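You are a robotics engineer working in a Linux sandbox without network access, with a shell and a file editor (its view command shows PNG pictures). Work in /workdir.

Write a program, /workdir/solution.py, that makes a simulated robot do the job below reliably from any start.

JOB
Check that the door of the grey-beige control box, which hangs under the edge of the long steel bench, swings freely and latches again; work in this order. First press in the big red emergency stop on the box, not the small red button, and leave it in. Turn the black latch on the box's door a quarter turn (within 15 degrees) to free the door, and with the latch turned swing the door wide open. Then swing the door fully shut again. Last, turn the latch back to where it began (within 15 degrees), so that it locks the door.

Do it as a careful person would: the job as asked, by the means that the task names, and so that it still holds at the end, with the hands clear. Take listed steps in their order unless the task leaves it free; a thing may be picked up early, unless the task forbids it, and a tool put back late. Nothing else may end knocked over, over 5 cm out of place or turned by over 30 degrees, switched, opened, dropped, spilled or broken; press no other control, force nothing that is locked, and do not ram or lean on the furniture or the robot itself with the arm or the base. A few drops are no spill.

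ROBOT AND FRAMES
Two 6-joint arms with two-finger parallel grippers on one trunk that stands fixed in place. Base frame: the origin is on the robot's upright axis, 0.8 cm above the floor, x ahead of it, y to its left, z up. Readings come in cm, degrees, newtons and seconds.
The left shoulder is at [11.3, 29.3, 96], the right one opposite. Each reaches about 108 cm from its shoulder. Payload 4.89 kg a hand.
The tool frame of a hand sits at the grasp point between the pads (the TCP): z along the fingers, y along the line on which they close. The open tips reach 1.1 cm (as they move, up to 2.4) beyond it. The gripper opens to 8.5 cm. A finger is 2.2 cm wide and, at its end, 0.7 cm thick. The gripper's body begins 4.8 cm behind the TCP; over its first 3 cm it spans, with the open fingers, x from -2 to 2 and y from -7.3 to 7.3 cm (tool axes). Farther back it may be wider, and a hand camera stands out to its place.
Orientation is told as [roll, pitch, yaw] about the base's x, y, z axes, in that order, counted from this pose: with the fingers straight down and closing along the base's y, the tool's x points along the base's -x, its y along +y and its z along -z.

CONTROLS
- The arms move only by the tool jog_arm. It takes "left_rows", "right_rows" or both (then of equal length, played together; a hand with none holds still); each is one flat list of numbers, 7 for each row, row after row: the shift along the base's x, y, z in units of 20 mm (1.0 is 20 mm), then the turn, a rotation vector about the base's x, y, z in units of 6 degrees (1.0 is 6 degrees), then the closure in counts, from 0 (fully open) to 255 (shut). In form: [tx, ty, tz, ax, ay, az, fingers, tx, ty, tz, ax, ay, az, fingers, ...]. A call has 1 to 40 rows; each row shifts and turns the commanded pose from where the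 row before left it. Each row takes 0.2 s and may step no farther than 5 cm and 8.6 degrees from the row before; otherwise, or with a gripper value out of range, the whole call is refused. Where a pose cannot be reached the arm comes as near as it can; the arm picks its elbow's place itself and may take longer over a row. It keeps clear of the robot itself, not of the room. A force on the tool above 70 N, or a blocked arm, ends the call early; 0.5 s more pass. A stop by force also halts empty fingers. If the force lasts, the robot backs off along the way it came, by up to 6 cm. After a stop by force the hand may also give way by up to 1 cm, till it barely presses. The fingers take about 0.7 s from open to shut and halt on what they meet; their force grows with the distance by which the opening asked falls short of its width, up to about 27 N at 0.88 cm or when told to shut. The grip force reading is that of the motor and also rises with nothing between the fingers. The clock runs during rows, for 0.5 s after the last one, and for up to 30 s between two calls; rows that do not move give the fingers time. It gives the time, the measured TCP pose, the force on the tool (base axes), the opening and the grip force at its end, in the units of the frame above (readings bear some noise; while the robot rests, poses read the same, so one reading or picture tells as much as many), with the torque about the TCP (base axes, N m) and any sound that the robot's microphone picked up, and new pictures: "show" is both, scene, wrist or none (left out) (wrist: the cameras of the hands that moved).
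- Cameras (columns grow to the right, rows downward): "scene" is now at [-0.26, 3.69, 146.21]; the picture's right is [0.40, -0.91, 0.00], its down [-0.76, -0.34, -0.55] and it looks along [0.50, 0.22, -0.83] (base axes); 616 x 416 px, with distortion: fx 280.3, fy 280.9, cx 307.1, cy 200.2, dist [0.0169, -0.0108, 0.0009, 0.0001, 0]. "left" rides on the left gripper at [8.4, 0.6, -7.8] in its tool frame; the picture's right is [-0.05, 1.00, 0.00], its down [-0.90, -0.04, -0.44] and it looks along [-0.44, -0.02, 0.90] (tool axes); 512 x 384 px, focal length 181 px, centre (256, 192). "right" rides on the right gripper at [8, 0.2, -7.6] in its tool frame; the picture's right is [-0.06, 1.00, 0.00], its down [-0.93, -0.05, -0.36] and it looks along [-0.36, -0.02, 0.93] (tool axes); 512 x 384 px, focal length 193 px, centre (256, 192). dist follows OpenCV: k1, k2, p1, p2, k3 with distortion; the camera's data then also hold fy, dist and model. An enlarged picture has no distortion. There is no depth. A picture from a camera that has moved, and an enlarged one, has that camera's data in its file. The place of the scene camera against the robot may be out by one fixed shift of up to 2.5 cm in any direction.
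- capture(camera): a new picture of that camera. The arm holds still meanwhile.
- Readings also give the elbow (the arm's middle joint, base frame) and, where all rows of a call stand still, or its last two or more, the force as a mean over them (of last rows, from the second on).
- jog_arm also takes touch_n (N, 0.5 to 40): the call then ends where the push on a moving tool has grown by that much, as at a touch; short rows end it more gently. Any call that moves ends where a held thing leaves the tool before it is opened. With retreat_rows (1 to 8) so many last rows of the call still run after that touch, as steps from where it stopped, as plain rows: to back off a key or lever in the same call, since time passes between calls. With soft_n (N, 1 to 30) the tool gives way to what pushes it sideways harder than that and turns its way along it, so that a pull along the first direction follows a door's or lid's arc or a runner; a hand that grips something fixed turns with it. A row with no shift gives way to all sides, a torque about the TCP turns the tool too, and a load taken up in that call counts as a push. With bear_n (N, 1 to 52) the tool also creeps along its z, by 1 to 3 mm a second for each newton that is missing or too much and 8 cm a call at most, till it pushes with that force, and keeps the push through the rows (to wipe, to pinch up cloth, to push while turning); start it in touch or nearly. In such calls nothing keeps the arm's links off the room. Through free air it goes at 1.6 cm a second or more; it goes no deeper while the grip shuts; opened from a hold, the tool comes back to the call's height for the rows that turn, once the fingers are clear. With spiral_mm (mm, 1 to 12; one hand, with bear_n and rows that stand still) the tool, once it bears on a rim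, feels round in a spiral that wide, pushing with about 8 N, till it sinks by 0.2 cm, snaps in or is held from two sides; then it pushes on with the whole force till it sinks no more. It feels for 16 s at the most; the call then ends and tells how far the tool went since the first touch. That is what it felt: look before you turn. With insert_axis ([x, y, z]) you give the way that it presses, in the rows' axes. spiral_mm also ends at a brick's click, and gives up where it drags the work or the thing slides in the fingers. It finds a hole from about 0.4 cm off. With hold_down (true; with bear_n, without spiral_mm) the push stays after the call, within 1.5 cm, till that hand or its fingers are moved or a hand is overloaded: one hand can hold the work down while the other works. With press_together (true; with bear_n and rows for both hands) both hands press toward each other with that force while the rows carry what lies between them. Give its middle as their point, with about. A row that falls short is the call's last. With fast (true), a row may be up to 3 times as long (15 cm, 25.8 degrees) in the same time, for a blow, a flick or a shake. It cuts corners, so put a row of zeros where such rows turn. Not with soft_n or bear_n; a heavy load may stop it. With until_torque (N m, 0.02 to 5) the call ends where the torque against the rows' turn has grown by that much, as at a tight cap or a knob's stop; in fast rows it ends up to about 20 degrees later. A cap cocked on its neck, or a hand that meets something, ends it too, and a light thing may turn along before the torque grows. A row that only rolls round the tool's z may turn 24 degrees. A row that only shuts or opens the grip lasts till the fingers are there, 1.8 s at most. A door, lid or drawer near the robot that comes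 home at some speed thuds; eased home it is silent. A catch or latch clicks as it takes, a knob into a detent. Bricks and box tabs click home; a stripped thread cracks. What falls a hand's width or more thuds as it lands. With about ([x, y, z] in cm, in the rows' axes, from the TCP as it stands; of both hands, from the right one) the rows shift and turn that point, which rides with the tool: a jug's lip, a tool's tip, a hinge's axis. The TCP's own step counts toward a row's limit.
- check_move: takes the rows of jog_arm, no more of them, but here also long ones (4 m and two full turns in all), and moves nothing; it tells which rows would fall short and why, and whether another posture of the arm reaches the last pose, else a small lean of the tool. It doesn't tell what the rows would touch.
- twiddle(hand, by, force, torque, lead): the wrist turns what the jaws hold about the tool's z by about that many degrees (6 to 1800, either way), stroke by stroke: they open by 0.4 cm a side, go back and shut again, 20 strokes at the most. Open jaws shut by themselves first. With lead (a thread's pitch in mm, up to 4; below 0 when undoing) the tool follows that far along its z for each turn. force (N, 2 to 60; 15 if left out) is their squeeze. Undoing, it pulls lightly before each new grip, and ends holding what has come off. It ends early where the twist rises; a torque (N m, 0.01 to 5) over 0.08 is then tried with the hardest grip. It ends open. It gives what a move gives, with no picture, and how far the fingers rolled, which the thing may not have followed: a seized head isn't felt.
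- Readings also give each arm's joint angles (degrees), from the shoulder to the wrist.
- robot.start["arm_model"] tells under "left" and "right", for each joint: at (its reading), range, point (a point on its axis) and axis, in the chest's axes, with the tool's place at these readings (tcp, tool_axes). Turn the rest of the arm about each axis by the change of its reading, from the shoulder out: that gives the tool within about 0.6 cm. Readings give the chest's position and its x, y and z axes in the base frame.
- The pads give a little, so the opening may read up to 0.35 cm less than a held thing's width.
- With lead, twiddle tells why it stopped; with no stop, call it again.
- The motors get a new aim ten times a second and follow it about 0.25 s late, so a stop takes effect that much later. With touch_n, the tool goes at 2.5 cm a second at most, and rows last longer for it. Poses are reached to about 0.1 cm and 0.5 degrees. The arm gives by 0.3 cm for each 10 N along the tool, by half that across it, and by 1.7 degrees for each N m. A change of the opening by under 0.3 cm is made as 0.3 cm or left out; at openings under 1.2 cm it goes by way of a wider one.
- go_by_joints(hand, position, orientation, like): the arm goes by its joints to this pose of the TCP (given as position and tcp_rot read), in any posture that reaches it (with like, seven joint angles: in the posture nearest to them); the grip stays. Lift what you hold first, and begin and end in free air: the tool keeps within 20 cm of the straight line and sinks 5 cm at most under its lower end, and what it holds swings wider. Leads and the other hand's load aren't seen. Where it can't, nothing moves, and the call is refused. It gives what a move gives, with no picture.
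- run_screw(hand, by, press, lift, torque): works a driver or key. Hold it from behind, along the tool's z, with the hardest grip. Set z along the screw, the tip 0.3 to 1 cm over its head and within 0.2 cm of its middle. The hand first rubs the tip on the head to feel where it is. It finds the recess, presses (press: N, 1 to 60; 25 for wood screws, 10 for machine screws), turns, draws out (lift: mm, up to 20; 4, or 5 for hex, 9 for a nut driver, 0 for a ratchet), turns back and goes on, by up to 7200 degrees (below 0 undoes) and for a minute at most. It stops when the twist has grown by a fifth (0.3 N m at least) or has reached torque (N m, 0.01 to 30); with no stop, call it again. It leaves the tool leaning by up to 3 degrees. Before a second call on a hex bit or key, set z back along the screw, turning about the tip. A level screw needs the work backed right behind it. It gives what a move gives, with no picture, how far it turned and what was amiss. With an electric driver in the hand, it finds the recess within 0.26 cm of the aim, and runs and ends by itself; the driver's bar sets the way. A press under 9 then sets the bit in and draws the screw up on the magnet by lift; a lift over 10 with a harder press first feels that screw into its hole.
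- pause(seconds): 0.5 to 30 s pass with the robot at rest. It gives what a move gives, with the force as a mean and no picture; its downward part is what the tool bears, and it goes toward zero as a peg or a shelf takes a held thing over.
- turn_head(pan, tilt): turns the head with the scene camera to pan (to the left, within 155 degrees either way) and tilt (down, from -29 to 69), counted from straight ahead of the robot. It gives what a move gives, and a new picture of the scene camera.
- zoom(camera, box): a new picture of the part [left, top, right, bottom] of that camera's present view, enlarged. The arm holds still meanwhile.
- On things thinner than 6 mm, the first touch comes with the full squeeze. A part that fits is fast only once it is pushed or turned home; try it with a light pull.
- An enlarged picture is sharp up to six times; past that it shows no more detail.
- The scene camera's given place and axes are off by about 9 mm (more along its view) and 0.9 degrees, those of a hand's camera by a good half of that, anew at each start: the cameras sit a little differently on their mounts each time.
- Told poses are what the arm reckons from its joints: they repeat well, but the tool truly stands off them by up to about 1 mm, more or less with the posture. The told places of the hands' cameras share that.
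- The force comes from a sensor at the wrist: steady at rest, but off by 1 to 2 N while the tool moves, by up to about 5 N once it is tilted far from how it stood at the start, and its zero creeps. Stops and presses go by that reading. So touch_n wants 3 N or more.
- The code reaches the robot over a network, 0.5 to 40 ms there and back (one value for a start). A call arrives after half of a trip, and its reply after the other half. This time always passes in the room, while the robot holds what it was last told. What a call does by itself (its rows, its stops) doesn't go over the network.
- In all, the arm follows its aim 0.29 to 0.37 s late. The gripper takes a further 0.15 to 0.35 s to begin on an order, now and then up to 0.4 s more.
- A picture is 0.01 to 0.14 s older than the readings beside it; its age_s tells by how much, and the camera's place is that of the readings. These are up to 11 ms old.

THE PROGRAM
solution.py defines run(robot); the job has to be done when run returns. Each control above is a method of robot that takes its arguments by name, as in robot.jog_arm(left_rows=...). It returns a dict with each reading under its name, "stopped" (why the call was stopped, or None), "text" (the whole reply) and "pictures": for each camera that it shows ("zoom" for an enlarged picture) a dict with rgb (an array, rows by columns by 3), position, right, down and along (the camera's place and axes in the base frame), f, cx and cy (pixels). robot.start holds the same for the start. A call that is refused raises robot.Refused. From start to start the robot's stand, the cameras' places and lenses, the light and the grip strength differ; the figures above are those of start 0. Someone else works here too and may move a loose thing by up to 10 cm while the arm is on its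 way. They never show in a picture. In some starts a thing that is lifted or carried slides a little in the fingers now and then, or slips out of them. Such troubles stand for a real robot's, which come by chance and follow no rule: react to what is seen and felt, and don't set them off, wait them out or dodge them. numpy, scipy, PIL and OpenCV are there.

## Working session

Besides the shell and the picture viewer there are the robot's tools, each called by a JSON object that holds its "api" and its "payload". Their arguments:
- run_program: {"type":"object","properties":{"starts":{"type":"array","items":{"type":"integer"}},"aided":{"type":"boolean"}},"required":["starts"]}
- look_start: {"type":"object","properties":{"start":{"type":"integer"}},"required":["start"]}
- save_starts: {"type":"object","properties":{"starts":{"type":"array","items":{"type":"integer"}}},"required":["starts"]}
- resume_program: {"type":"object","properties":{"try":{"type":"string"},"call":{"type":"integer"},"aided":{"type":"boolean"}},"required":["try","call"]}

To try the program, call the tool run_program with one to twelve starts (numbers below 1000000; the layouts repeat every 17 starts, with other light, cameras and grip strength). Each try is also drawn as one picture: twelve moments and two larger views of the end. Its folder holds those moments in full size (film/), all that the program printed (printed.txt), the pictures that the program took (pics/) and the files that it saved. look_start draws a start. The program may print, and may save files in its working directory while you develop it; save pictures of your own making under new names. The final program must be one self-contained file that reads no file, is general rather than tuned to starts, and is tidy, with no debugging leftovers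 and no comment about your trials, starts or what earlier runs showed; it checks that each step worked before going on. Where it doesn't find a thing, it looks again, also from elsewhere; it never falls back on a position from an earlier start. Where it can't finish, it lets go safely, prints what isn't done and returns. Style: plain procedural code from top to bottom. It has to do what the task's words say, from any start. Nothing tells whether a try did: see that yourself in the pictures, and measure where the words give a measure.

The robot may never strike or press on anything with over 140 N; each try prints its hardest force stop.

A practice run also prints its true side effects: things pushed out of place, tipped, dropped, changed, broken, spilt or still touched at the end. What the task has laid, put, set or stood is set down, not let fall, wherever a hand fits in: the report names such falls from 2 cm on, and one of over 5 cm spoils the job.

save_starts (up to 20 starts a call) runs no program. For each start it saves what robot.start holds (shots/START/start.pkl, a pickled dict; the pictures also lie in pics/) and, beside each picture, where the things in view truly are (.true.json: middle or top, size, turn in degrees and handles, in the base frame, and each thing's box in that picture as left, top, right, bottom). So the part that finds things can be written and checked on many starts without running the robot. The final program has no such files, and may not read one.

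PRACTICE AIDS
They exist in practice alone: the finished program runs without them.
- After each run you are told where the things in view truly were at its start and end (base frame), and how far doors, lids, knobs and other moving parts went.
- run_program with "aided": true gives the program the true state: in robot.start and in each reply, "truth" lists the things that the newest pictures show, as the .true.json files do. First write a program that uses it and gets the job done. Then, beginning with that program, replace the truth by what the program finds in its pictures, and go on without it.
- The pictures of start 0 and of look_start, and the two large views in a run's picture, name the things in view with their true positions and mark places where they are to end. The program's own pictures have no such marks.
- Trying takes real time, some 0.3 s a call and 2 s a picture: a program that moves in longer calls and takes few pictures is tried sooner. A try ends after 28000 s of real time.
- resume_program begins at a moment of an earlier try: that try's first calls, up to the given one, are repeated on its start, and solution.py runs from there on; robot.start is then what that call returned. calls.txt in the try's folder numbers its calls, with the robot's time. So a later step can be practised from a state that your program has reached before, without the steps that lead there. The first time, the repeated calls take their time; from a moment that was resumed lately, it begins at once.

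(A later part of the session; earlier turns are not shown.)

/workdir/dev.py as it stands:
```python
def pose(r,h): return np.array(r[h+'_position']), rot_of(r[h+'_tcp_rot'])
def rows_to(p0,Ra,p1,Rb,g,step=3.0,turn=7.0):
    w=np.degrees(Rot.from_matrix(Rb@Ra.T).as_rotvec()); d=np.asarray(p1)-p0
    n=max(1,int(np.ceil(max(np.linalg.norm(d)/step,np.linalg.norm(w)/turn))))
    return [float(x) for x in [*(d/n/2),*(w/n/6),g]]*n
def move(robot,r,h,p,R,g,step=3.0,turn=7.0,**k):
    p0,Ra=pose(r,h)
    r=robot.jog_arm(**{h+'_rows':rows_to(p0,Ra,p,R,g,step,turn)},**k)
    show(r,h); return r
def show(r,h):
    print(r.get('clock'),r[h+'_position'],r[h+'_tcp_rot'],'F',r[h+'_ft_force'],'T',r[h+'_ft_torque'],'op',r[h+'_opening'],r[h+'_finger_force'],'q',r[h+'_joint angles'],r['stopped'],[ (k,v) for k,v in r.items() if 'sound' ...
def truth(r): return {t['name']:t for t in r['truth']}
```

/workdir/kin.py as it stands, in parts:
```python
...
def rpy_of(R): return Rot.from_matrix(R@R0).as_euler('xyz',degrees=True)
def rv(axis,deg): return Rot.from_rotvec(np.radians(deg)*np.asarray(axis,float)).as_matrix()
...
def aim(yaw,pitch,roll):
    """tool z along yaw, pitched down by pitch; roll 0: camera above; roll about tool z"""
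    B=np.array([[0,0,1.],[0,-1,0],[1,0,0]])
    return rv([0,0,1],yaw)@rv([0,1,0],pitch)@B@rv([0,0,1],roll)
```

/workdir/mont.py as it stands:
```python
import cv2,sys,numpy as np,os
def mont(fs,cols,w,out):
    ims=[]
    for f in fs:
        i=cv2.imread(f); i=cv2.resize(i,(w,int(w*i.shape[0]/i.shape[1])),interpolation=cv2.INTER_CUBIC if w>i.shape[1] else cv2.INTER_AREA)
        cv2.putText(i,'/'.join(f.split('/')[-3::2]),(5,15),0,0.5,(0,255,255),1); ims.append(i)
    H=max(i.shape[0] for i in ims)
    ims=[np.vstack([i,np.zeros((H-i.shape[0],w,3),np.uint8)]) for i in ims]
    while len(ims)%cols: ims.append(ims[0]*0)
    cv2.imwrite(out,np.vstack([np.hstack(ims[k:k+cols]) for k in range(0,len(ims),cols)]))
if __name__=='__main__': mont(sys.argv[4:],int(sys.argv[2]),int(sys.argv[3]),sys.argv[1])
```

View /workdir/v/a.png

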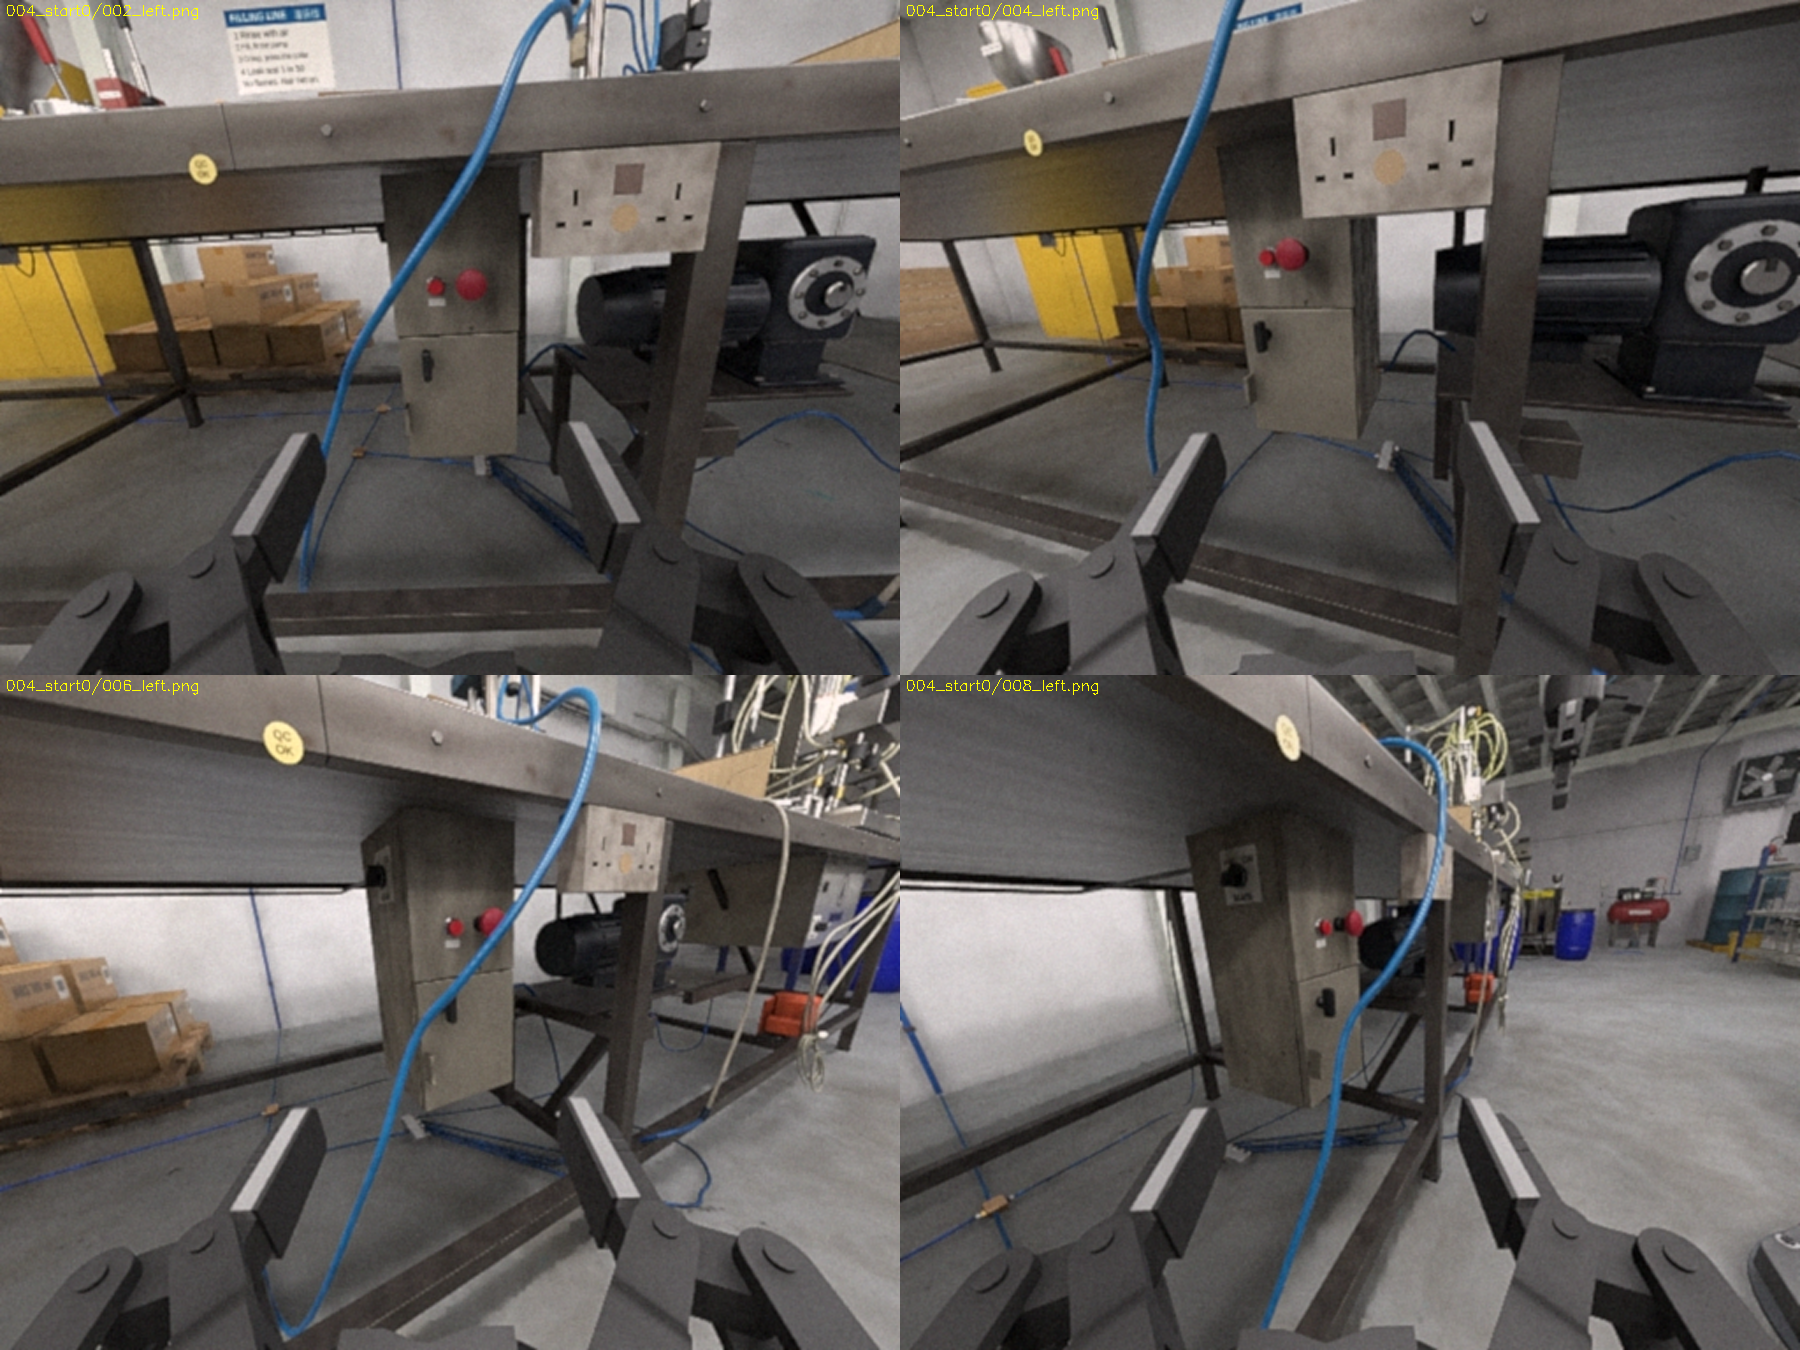

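View /workdir/runs/004_start0/film.png

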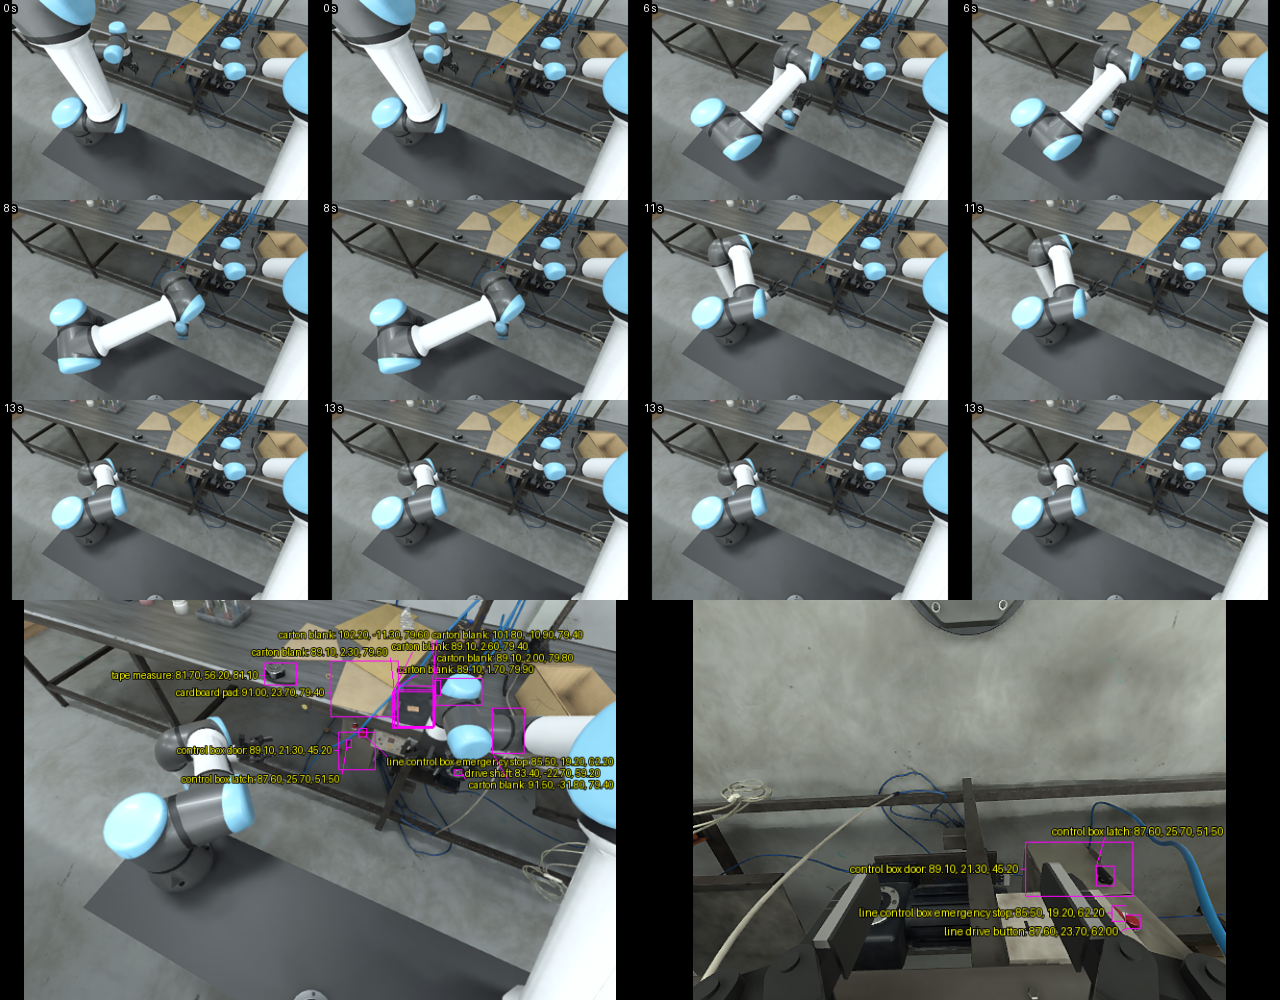

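```bash
cd /workdir; cat > geo.py <<'EOF'
import json,cv2,numpy as np
np.set_printoptions(precision=2,suppress=True,linewidth=200)
def load(f):
    c=json.load(open(f.replace('.png','.json'))); c={k:(np.array(v) if isinstance(v,list) else v) for k,v in c.items()}
    c['rgb']=cv2.imread(f)[:,:,::-1].copy(); return c
def ray(c,u,v):
    d=c['along']+c['right']*(u-c['cx'])/c['f']+c['down']*(v-c['cy'])/c['f']; return d/np.linalg.norm(d)
def proj(c,P):
    d=np.asarray(P)-c['position']; z=d@c['along']
    return np.stack([c['cx']+c['f']*(d@c['right'])/z,c['cy']+c['f']*(d@c['down'])/z],-1)
def tri(obs):
    A=np.zeros((3,3));b=np.zeros(3)
    for c,(u,v) in obs:
        d=ray(c,u,v);M=np.eye(3)-np.outer(d,d);A+=M;b+=M@c['position']
    P=np.linalg.solve(A,b)
    return P,[round(float(np.linalg.norm(proj(c,P)-uv)),1) for c,uv in obs]
EOF
python3 -c "
from geo import *
C=[load(f'runs/004_start0/pics/00{i}_left.png') for i in (2,4,6,8)]
O=np.array([88.5,25.5,51.5])
def t(n,*pts):
    obs=[]
    for x,y in pts:
        i=(x>=900)+2*(y>=675); obs.append((C[i],np.array([x%900,y%675])*512/900))
    P,e=tri(obs); print(n,P-O,e)
t('estop',(472,285),(1292,254),(492,921))
t('small',(436,287),(1267,258),(456,928),(1326,928))
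t('door TL',(399,337),(1241,309),(417,982),(1299,981))
t('door TR',(519,333),(1351,308),(513,968))
t('door BR',(515,453),(1358,439),(512,1083))
t('door BL',(411,457),(1259,429),(428,1112))
t('sock TL',(542,152),(1293,98),(587,809))
t('sock BL',(540,257),(1303,218),(584,892))
t('sock BR',(703,250),(1493,206),(657,891))
t('sock TR',(721,142),(1502,61),(668,819))
t('leg top R',(756,141),(1564,54),(674,820))
t('sticker',(203,168),(1033,142),(283,743),(1288,737))
t('bolt',(326,131),(1109,98),(437,738),(1369,762))
t('bolt2',(704,105),(1479,17),(659,792))
t('seam top',(222,104),(1038,86))
t('seam bot',(232,172),(1047,140),(326,768))
# hose
D=[]
for c in C:
    im=c['rgb'].astype(float); m=((im[...,2]-im[...,0]>45)&(im[...,1]-im[...,0]>20)).astype(np.uint8)
    D.append(cv2.distanceTransform(1-m,cv2.DIST_L2,3)-cv2.distanceTransform(m,cv2.DIST_L2,3))
X,Y=np.meshgrid(np.arange(-25,5,.2),np.arange(-15,25,.2))
for z in range(-14,32,2):
    P=np.stack([X,Y,X*0+z],-1).reshape(-1,3)+O; e=0
    for c,d in zip(C,D):
        uv=proj(c,P).astype(int); e=e+np.minimum(d[uv[:,1].clip(0,383),uv[:,0].clip(0,511)],6)
    print(P[e.argmin()]-O,e.min())
"
```

```text
estop [-3.1  -6.07 10.79] [0.9, 0.5, 1.1]
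small [-0.98 -1.5  10.35] [0.4, 0.7, 0.4, 0.6]
door TL [0.07 4.19 3.55] [0.3, 1.5, 0.6, 1.3]
door TR [ -0.16 -12.37   3.57] [1.3, 0.5, 0.8]
door BR [  0.19 -12.34 -16.37] [0.5, 0.7, 0.8]
door BL [ -0.05   4.04 -16.31] [0.6, 0.7, 0.2]
sock TL [-12.43 -11.87  22.48] [1.4, 1.1, 1.8]
sock BL [-12.6  -11.95  13.91] [1.0, 0.4, 0.5]
sock BR [-12.48 -26.78  13.87] [0.4, 0.6, 0.3]
sock TR [-12.78 -26.57  22.48] [0.5, 0.6, 0.3]
leg top R [-11.49 -30.42  22.84] [1.0, 1.2, 1.2]
sticker [-12.12  17.48  23.01] [0.8, 0.9, 0.5, 0.7]
bolt [-12.3    6.19  25.22] [0.6, 0.8, 0.6, 0.7]
bolt2 [-12.11 -25.1   25.43] [0.2, 1.2, 0.5]
seam top [-12.67  14.16  27.33] [1.5, 1.4]
seam bot [-12.39  14.89  22.43] [1.4, 3.2, 5.1]
[ -9.6  15.2 -14. ] 0.3964002
[-10.   14.4 -12. ] 0.27000022
[-10.2  13.6 -10. ] -1.6399999
[-10.   12.6  -8. ] -7.6400003
[-10.2  12.   -6. ] -9.4236
[-10.  11.  -4.] -9.55
[-10.2  10.2  -2. ] -8.7565
[-10.4   9.4   0. ] -8.8829
[-11.4   8.4   2. ] -8.8829
[-12.8   7.2   4. ] -8.4686
[-14.2   5.8   6. ] -8.7565
[-15.    4.6   8. ] -8.7565
[-15.8   2.8  10. ] -8.7565
[-16.    1.2  12. ] -8.8829
[-16.4  -0.4  14. ] -9.2972
[-16.4  -2.   16. ] -9.7115
[-16.2  -3.6  18. ] -10.7929
[-16.  -5.  20.] -11.4951
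[-15.8  -6.4  22. ] -9.8379
[-15.6  -7.4  24. ] -9.2972
[-15.4  -8.4  26. ] -11.3336
[-14.4  -9.4  28. ] -6.5586
[-13.4 -10.4  30. ] -1.5136
```

View /workdir/v/b.png

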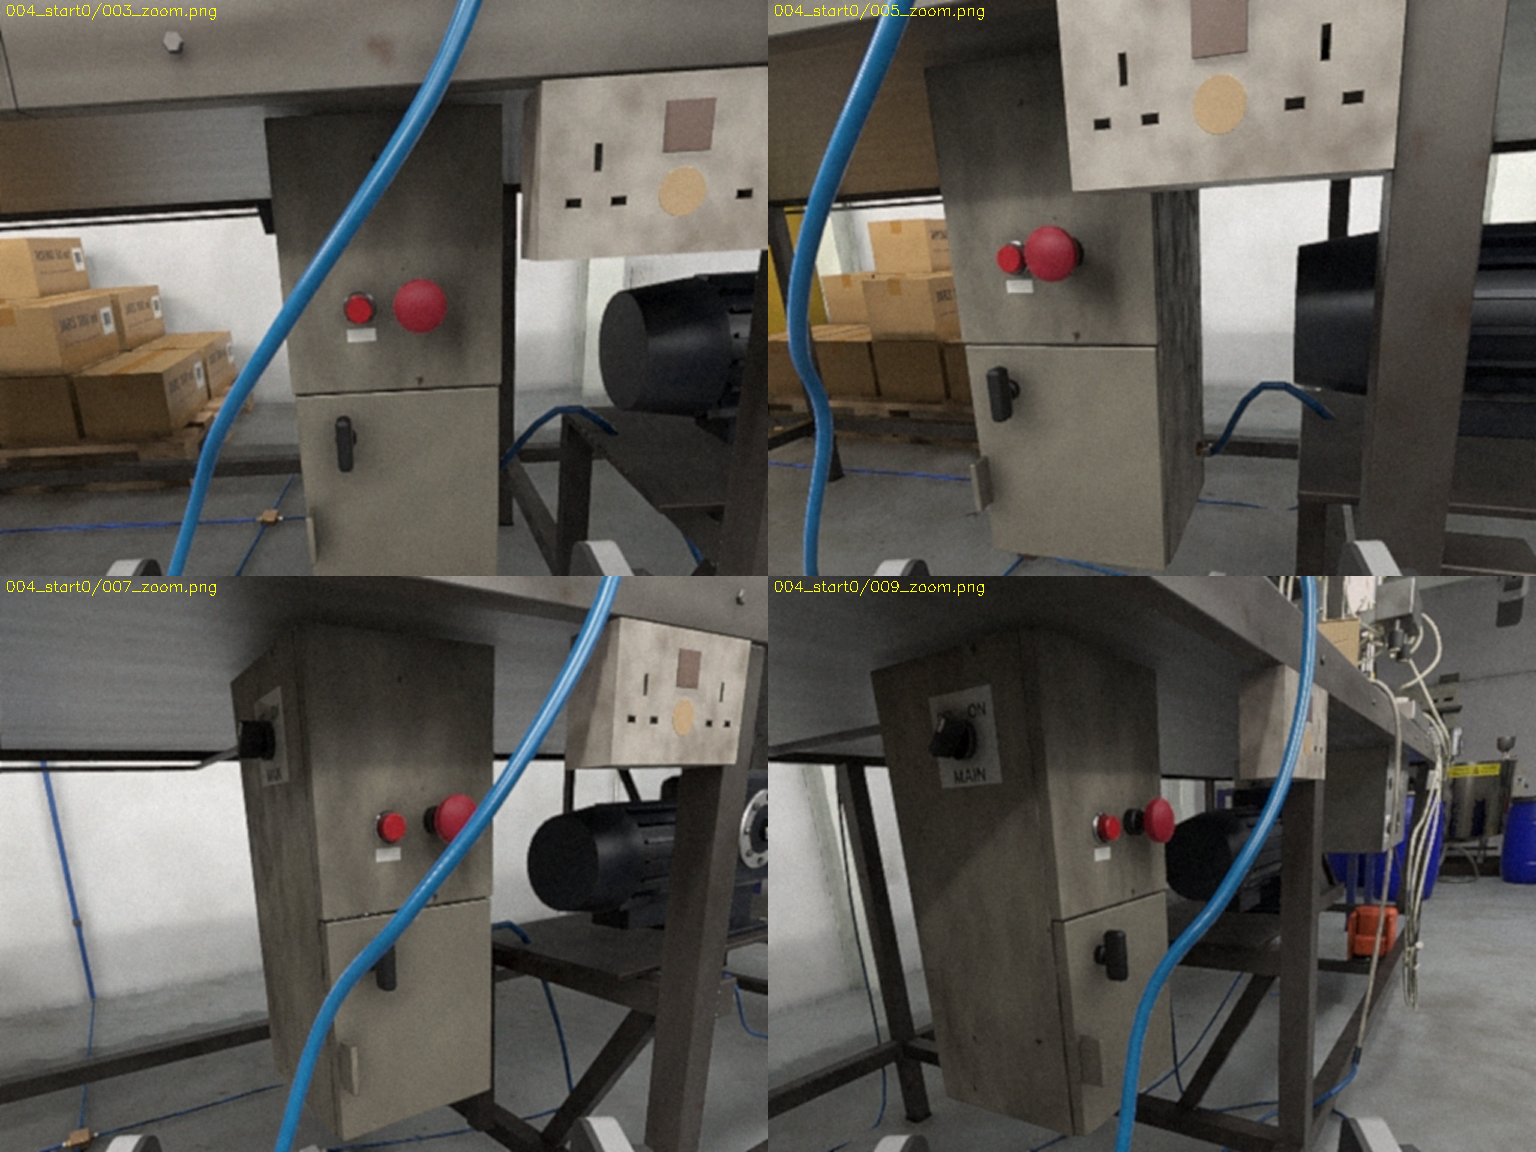

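```bash
cd /workdir; cat >> dev.py <<'EOF'
def frame(r):
    T=truth(r); a=np.array(T['control box latch']['pivot']); b=np.array(T['control box door']['pivot'])
    yaw=np.degrees(np.arctan2(a[1]-b[1],a[0]-b[0]))-90
    return a,yaw
EOF
cat > main.py <<'EOF'
def run(robot):
    s=robot.start; h='left'
    O,yaw=frame(s); B=rv([0,0,1],yaw)
    W=lambda *p:O+B@np.array(p,float)
    r=robot.go_by_joints(hand=h,position=list(W(-32,-4,6)),orientation=list(rpy_of(aim(yaw,0,90))),like=[0,70,0,120,100,-90,-90])
    show(r,h)
    R=aim(yaw,-12,100); E=W(-3.4,-6.3,10.7); z=R[:,2]
    r=move(robot,r,h,E-20*z,R,255,show='wrist')
    r=move(robot,r,h,E-4*z,R,255,show='both')
    for i in range(12):
        r=robot.jog_arm(**{h+'_rows':[*(B[:,0]*(0.6 if i==0 else 0.1)),0,0,0,255]+[0,0,0,0,0,0,255]*2})
        show(r,h); print('   ',truth(r)['line control box emergency stop']['now'],[l for l in r['text'].split('\n') if not l.startswith(('left','right','chest','head','clock'))])
        if abs(r[h+'_ft_force'][0])>45: break
    robot.capture(camera=h)
    r=move(robot,r,h,E-8*z,R,255,show='wrist')
    r=move(robot,r,h,W(-12,-6,1),aim(yaw,0,100),150,show='wrist')
    robot.zoom(camera=h,box=[128,96,384,288])
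    r=move(robot,r,h,W(-9,0,0),aim(yaw,0,90),150,show='wrist')
    robot.zoom(camera=h,box=[192,144,320,240])
    r=move(robot,r,h,W(-9,0,0),aim(yaw,0,174),150,show='wrist')
    print(r['text'])
    robot.zoom(camera=h,box=[192,144,320,240])
    print(robot.check_move(left_rows=[0,0,0,1,0,0,150])['text'])
EOF
cat kin.py dev.py main.py > solution.py
```

```text
(no output)
```

{"api": "run_program", "payload": {"starts": [0], "aided": true}}

```text
start 0: the program ran to its end; ended at 30 s after 24 calls; force stops 0; side effects: none; picture: runs/005_start0/film.png
truly, at the start (base frame, cm): line control box emergency stop middle [85.5, 19.2, 62.2], slid to 0.0 (shut 0.0, open 0.9); control box latch middle [87.6, 25.7, 51.5], turned to 0.0 degrees (shut 0.0, open 90.0); control box door middle [89.1, 21.3, 45.2], turned to 0.0 degrees (shut 0.0, open 100.0); carton blank middle [89.1, 1.7, 79.9], turned -167.0 degrees; carton blank middle [89.1, 2.0, 79.8], turned -170.0 degrees; carton blank middle [89.1, 2.3, 79.6], turned -173.0 degrees; carton blank middle [89.1, 2.6, 79.4], turned -176.0 degrees; drive shaft middle [83.4, -22.7, 59.2], turned to 0.0 degrees (shut 0.0, open 360.0); carton blank middle [91.5, -31.8, 79.4], turned -154.0 degrees; tape measure middle [81.7, 56.2, 81.1], turned 147.0 degrees; carton blank middle [101.8, -10.9, 79.4], turned -148.0 degrees; carton blank middle [102.2, -11.3, 79.6], turned -153.0 degrees; cardboard pad middle [91.0, 23.7, 79.4], turned -180.0 degrees; line drive button middle [87.6, 23.7, 62.0], slid to -0.0 (shut 0.0, open 0.4)
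truly, at the end (base frame, cm): line control box emergency stop middle [86.4, 19.2, 62.2], slid to 0.9 (shut 0.0, open 0.9); control box latch middle [87.6, 25.7, 51.5], turned to 0.0 degrees (shut 0.0, open 90.0); control box door middle [89.1, 21.3, 45.2], turned to 0.0 degrees (shut 0.0, open 100.0); line drive button middle [87.6, 23.7, 62.0], slid to -0.0 (shut 0.0, open 0.4); carton blank middle [89.1, 1.7, 79.9], turned -167.0 degrees; carton blank middle [89.1, 2.0, 79.8], turned -170.0 degrees; carton blank middle [89.1, 2.3, 79.6], turned -173.0 degrees; carton blank middle [89.1, 2.6, 79.4], turned -176.0 degrees; cardboard pad middle [91.0, 23.7, 79.4], turned -180.0 degrees; drive shaft middle [83.4, -22.7, 59.2], turned to 0.0 degrees (shut 0.0, open 360.0); carton blank middle [91.5, -31.8, 79.4], turned -154.0 degrees; carton blank middle [101.8, -10.9, 79.4], turned -148.0 degrees; carton blank middle [102.2, -11.3, 79.6], turned -153.0 degrees; tape measure middle [81.7, 56.2, 81.1], turned 147.0 degrees
truly, parts that move: line control box emergency stop slides from 0 (shut) to 9 (open) mm: 0 at the start, 0 to 9 on the way, 9 at the end; control box latch turns from 0 (shut) to 90 (open) degrees: 0 at the start, 0 to 0 on the way, 0 at the end; control box door turns from 0 (shut) to 100 (open) degrees: 0 at the start, 0 to 0 on the way, 0 at the end; drive shaft turns from 0 (shut) to 360 (open) degrees: 0 at the start, 0 to 0 on the way, 0 at the end; line drive button slides from 0 (shut) to 4 (open) mm: -0 at the start, -0 to -0 on the way, -0 at the end
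e []
    0.9 []
18.1 [82.92, 19.25, 61.39] [-102.4, -9.6, 91.9] F [-23.9, 0.6, 5.3] T [0.03, -0.46, 0.06] op 0.0 20.0 q [9.7, 80.2, 0.0, 81.4, 84.0, -99.3, -101.9] None []
    0.9 []
19.3 [82.93, 19.25, 61.39] [-102.4, -9.6, 92.0] F [-28.2, 1.9, 6.4] T [0.02, -0.51, 0.09] op 0.0 19.9 q [9.7, 80.3, 0.0, 81.3, 84.0, -99.4, -101.9] None []
    0.9 []
20.6 [82.93, 19.25, 61.38] [-102.5, -9.6, 91.9] F [-34.6, 3.1, 8.4] T [0.0, -0.58, 0.05] op 0.0 19.9 q [9.7, 80.4, 0.0, 81.3, 84.1, -99.3, -101.8] None []
    0.9 []
21.8 [82.94, 19.23, 61.35] [-102.6, -9.5, 91.9] F [-41.3, 4.4, 10.4] T [-0.01, -0.63, -0.01] op 0.0 16.6 q [9.7, 80.4, 0.0, 81.2, 84.2, -99.2, -101.8] None []
    0.9 []
23.1 [82.94, 19.23, 61.34] [-102.7, -9.5, 91.9] F [-47.6, 5.4, 12.4] T [-0.03, -0.71, -0.02] op 0.0 17.0 q [9.6, 80.5, 0.0, 81.2, 84.3, -99.2, -101.8] None []
    0.9 []
24.2 [78.94, 19.18, 60.54] [-101.5, -9.8, 92.4] F [1.4, -1.7, -1.7] T [0.08, -0.26, 0.25] op 0.0 20.3 q [10.8, 79.5, 0.0, 87.5, 88.6, -100.9, -102.2] None []
25.6 [76.44, 19.51, 52.51] [-90.1, -10.0, 90.0] F [0.4, -0.4, -2.1] T [0.12, -0.28, 0.07] op 3.48 0.1 q [10.8, 83.3, 0.0, 85.8, 79.2, -100.8, -100.0] None []
26.9 [79.54, 25.51, 51.52] [-89.7, -0.2, 90.1] F [1.0, -1.7, -2.3] T [0.1, -0.34, 0.27] op 3.48 0.0 q [3.6, 84.6, 0.0, 83.6, 77.9, -93.7, -90.2] None []
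30.0 [79.52, 25.52, 51.48] [-86.5, -83.7, 86.1] F [0.5, -1.0, -1.8] T [0.12, -0.24, 0.16] op 3.48 0.1 q [3.3, 84.6, 0.0, 83.7, 77.9, -92.9, -173.7] None []
clock: 30.0
left_position: [79.52, 25.52, 51.48]
left_tcp_rot: [-86.5, -83.7, 86.1]
left_ft_force: [0.5, -1.0, -1.8]
left_ft_torque: [0.12, -0.24, 0.16]
left_opening: 3.48
left_finger_force: 0.1
left_joint angles: [3.3, 84.6, 0.0, 83.7, 77.9, -92.9, -173.7]
left_elbow: [48.2, 38.8, 100.0]
right_position: [60.52, -5.66, 80.23]
right_tcp_rot: [0.0, 0.0, 0.1]
right_ft_force: [-0.7, 0.5, -0.1]
right_ft_torque: [-0.08, -0.09, 0.01]
right_opening: 8.52
right_finger_force: 0.1
right_joint angles: [21.9, 35.8, 0.0, 95.8, 131.7, 90.0, 21.8]
right_elbow: [28.82, -32.08, 130.51]
left joints allow a turn about the tool's z of: [0.0, -340.0]
chest position: [-0.0, 0.0, 96.0]
chest axes: [[1.0, 0.0, 0.0], [0.0, 1.0, 0.0001], [0.0, -0.0001, 1.0]]
head pan, tilt: [23.9, 56.6]
left hand would fall short: row 1 (row 1: joint 6 at its end (1 is at the shoulder); short by 0.0 cm and 5.0 degrees; no clear posture reaches the last pose from here; it does with the tool turned by [0.0, 11.0, -11.0] degrees about the base axes)
```

{"api": "save_starts", "payload": {"starts": [17,18,19,20,21,22,23,24,25,26,27,28,29,30,31,32,33,40,57,74]}}

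```text
shots/17: start.pkl, pics/000_scene.true.json, pics/000_right.true.json, pics/000_left.true.json
shots/18: start.pkl, pics/000_scene.true.json, pics/000_right.true.json, pics/000_left.true.json
shots/19: start.pkl, pics/000_scene.true.json, pics/000_right.true.json, pics/000_left.true.json
shots/20: start.pkl, pics/000_scene.true.json, pics/000_right.true.json, pics/000_left.true.json
shots/21: start.pkl, pics/000_scene.true.json, pics/000_right.true.json, pics/000_left.true.json
shots/22: start.pkl, pics/000_scene.true.json, pics/000_right.true.json, pics/000_left.true.json
shots/23: start.pkl, pics/000_scene.true.json, pics/000_right.true.json, pics/000_left.true.json
shots/24: start.pkl, pics/000_scene.true.json, pics/000_right.true.json, pics/000_left.true.json
shots/25: start.pkl, pics/000_scene.true.json, pics/000_right.true.json, pics/000_left.true.json
shots/26: start.pkl, pics/000_scene.true.json, pics/000_right.true.json, pics/000_left.true.json
shots/27: start.pkl, pics/000_scene.true.json, pics/000_right.true.json, pics/000_left.true.json
shots/28: start.pkl, pics/000_scene.true.json, pics/000_right.true.json, pics/000_left.true.json
shots/29: start.pkl, pics/000_scene.true.json, pics/000_right.true.json, pics/000_left.true.json
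shots/30: start.pkl, pics/000_scene.true.json, pics/000_right.true.json, pics/000_left.true.json
shots/31: start.pkl, pics/000_scene.true.json, pics/000_right.true.json, pics/000_left.true.json
shots/32: start.pkl, pics/000_scene.true.json, pics/000_right.true.json, pics/000_left.true.json
shots/33: start.pkl, pics/000_scene.true.json, pics/000_right.true.json, pics/000_left.true.json
shots/40: start.pkl, pics/000_scene.true.json, pics/000_right.true.json, pics/000_left.true.json
shots/57: start.pkl, pics/000_scene.true.json, pics/000_right.true.json, pics/000_left.true.json
shots/74: start.pkl, pics/000_scene.true.json, pics/000_right.true.json, pics/000_left.true.json
```

```bash
cd /workdir; head -19 runs/005_start0/printed.txt | cut -c1-130; python3 mont.py v/a.png 3 600 $(ls runs/005_start0/pics/*{left,zoom}.png | sort | tail -n +3); python3 -c "
import pickle,json,glob,numpy as np
from kin import *
np.set_printoptions(precision=1,suppress=True)
for s in sorted([int(x.split('/')[1]) for x in glob.glob('shots/*')],key=lambda s:(s%17,s)):
    d=pickle.load(open(f'shots/{s}/start.pkl','rb'))
    T={}
    for f in glob.glob(f'shots/{s}/pics/*.true.json'):
        for t in json.load(open(f))['things']: T[t['name']]=t
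    a=np.array(T['control box latch']['pivot']); b=np.array(T['control box door']['pivot']); e=np.array(T['line control box emergency stop']['handles'][0])
    yaw=np.degrees(np.arctan2(a[1]-b[1],a[0]-b[0]))-90; B=rv([0,0,1],yaw)
    print(s%17,s,a,round(yaw,1),(b-a)@B,(e-a)@B,T['control box latch']['now'],T['control box door']['now'],np.array(d['left_position']),np.array(d['right_position']),d['head pan, tilt'])
"
```

```text
4.6 [56.46, 21.47, 57.5] [-90.0, 0.0, 89.9] F [0.4, -1.3, -1.3] T [0.13, -0.18, 0.2] op 8.52 0.0 q [14.3, 77.6, 0.0, 118.7, 106.4,
6.1 [65.56, 19.22, 58.09] [-102.4, -9.9, 92.2] F [0.9, -1.7, -2.0] T [0.06, -0.26, 0.24] op 0.0 19.8 q [14.1, 82.3, 0.0, 103.5, 10
8.0 [81.16, 19.25, 61.37] [-102.1, -9.7, 92.2] F [0.7, -1.5, -2.5] T [0.06, -0.35, 0.23] op 0.0 19.9 q [10.1, 79.4, 0.0, 84.5, 86.
9.2 [82.32, 19.24, 61.36] [-102.1, -9.7, 92.2] F [-1.8, -1.2, -0.6] T [0.04, -0.25, 0.29] op 0.0 20.1 q [9.9, 79.8, 0.0, 82.6, 84.
    0.36 []
10.5 [82.56, 19.23, 61.37] [-102.1, -9.7, 92.2] F [0.5, -1.5, -1.6] T [0.08, -0.22, 0.22] op 0.0 19.7 q [9.9, 79.9, 0.0, 82.2, 84.
    0.9 ['heard: click']
11.8 [82.81, 19.2, 61.39] [-102.1, -9.7, 92.2] F [0.6, -1.4, -1.4] T [0.08, -0.19, 0.21] op 0.0 19.7 q [9.9, 80.0, 0.0, 81.7, 83.8
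    0.9 []
13.0 [82.88, 19.24, 61.41] [-102.1, -9.7, 92.2] F [-3.5, -0.5, -0.5] T [0.06, -0.31, 0.2] op 0.0 20.2 q [9.8, 80.0, 0.0, 81.6, 83.
    0.9 []
14.3 [82.89, 19.24, 61.4] [-102.2, -9.7, 92.1] F [-7.6, -1.3, 0.5] T [0.05, -0.36, 0.18] op 0.0 19.9 q [9.8, 80.1, 0.0, 81.6, 83.8
    0.9 []
15.5 [82.9, 19.24, 61.4] [-102.2, -9.6, 92.1] F [-12.0, 0.3, 1.6] T [0.04, -0.4, 0.21] op 0.0 20.1 q [9.8, 80.1, 0.0, 81.5, 83.8, 
    0.9 []
16.8 [82.91, 19.24, 61.39] [-102.3, -9.6, 92.1] F [-18.8, 1.7, 3.8] T [0.04, -0.42, 0.14] op 0.0 19.7 q [9.8, 80.2, 0.0, 81.4, 83.
    0.9 []
18.1 [82.92, 19.25, 61.39] [-102.4, -9.6, 91.9] F [-23.9, 0.6, 5.3] T [0.03, -0.46, 0.06] op 0.0 20.0 q [9.7, 80.2, 0.0, 81.4, 84.
    0.9 []
0 0 [88.5 25.5 51.5] 0.0 [  0.  -12.7 -12.3] [-3.4 -6.3 10.7] 0.0 0.0 [45.7 44.  82.8] [60.5 -5.7 80.2] [23.9, 56.6]
0 17 [88.5 25.5 51.5] 0.0 [  0.  -12.7 -12.3] [-3.4 -6.3 10.7] 0.0 0.0 [63.1 45.1 80. ] [71.  -7.7 78.9] [5.5, 39.4]
1 1 [83.6 16.1 52.7] -1.4 [ -0.  -12.7 -12.2] [-3.5 -6.3 10.8] 0.0 0.0 [58.1 41.  85.5] [ 63.7 -11.   81.2] [17.1, 58.0]
1 18 [83.6 16.1 52.7] -1.4 [ -0.  -12.7 -12.2] [-3.5 -6.3 10.8] 0.0 0.0 [50.5 32.6 83.2] [64.8 -8.1 85.1] [17.3, 54.5]
2 2 [91.3 23.9 52. ] 0.9 [  0.  -12.7 -12.2] [-3.4 -6.2 10.8] 0.0 0.0 [61.8 41.7 83.7] [56.  -2.9 82.7] [11.9, 60.3]Traceback (most recent call last):
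  File "<string>", line 10, in <module>
    a=np.array(T['control box latch']['pivot']); b=np.array(T['control box door']['pivot']); e=np.array(T['line control box emergency stop']['handles'][0])
               ~^^^^^^^^^^^^^^^^^^^^^
KeyError: 'control box latch'
```

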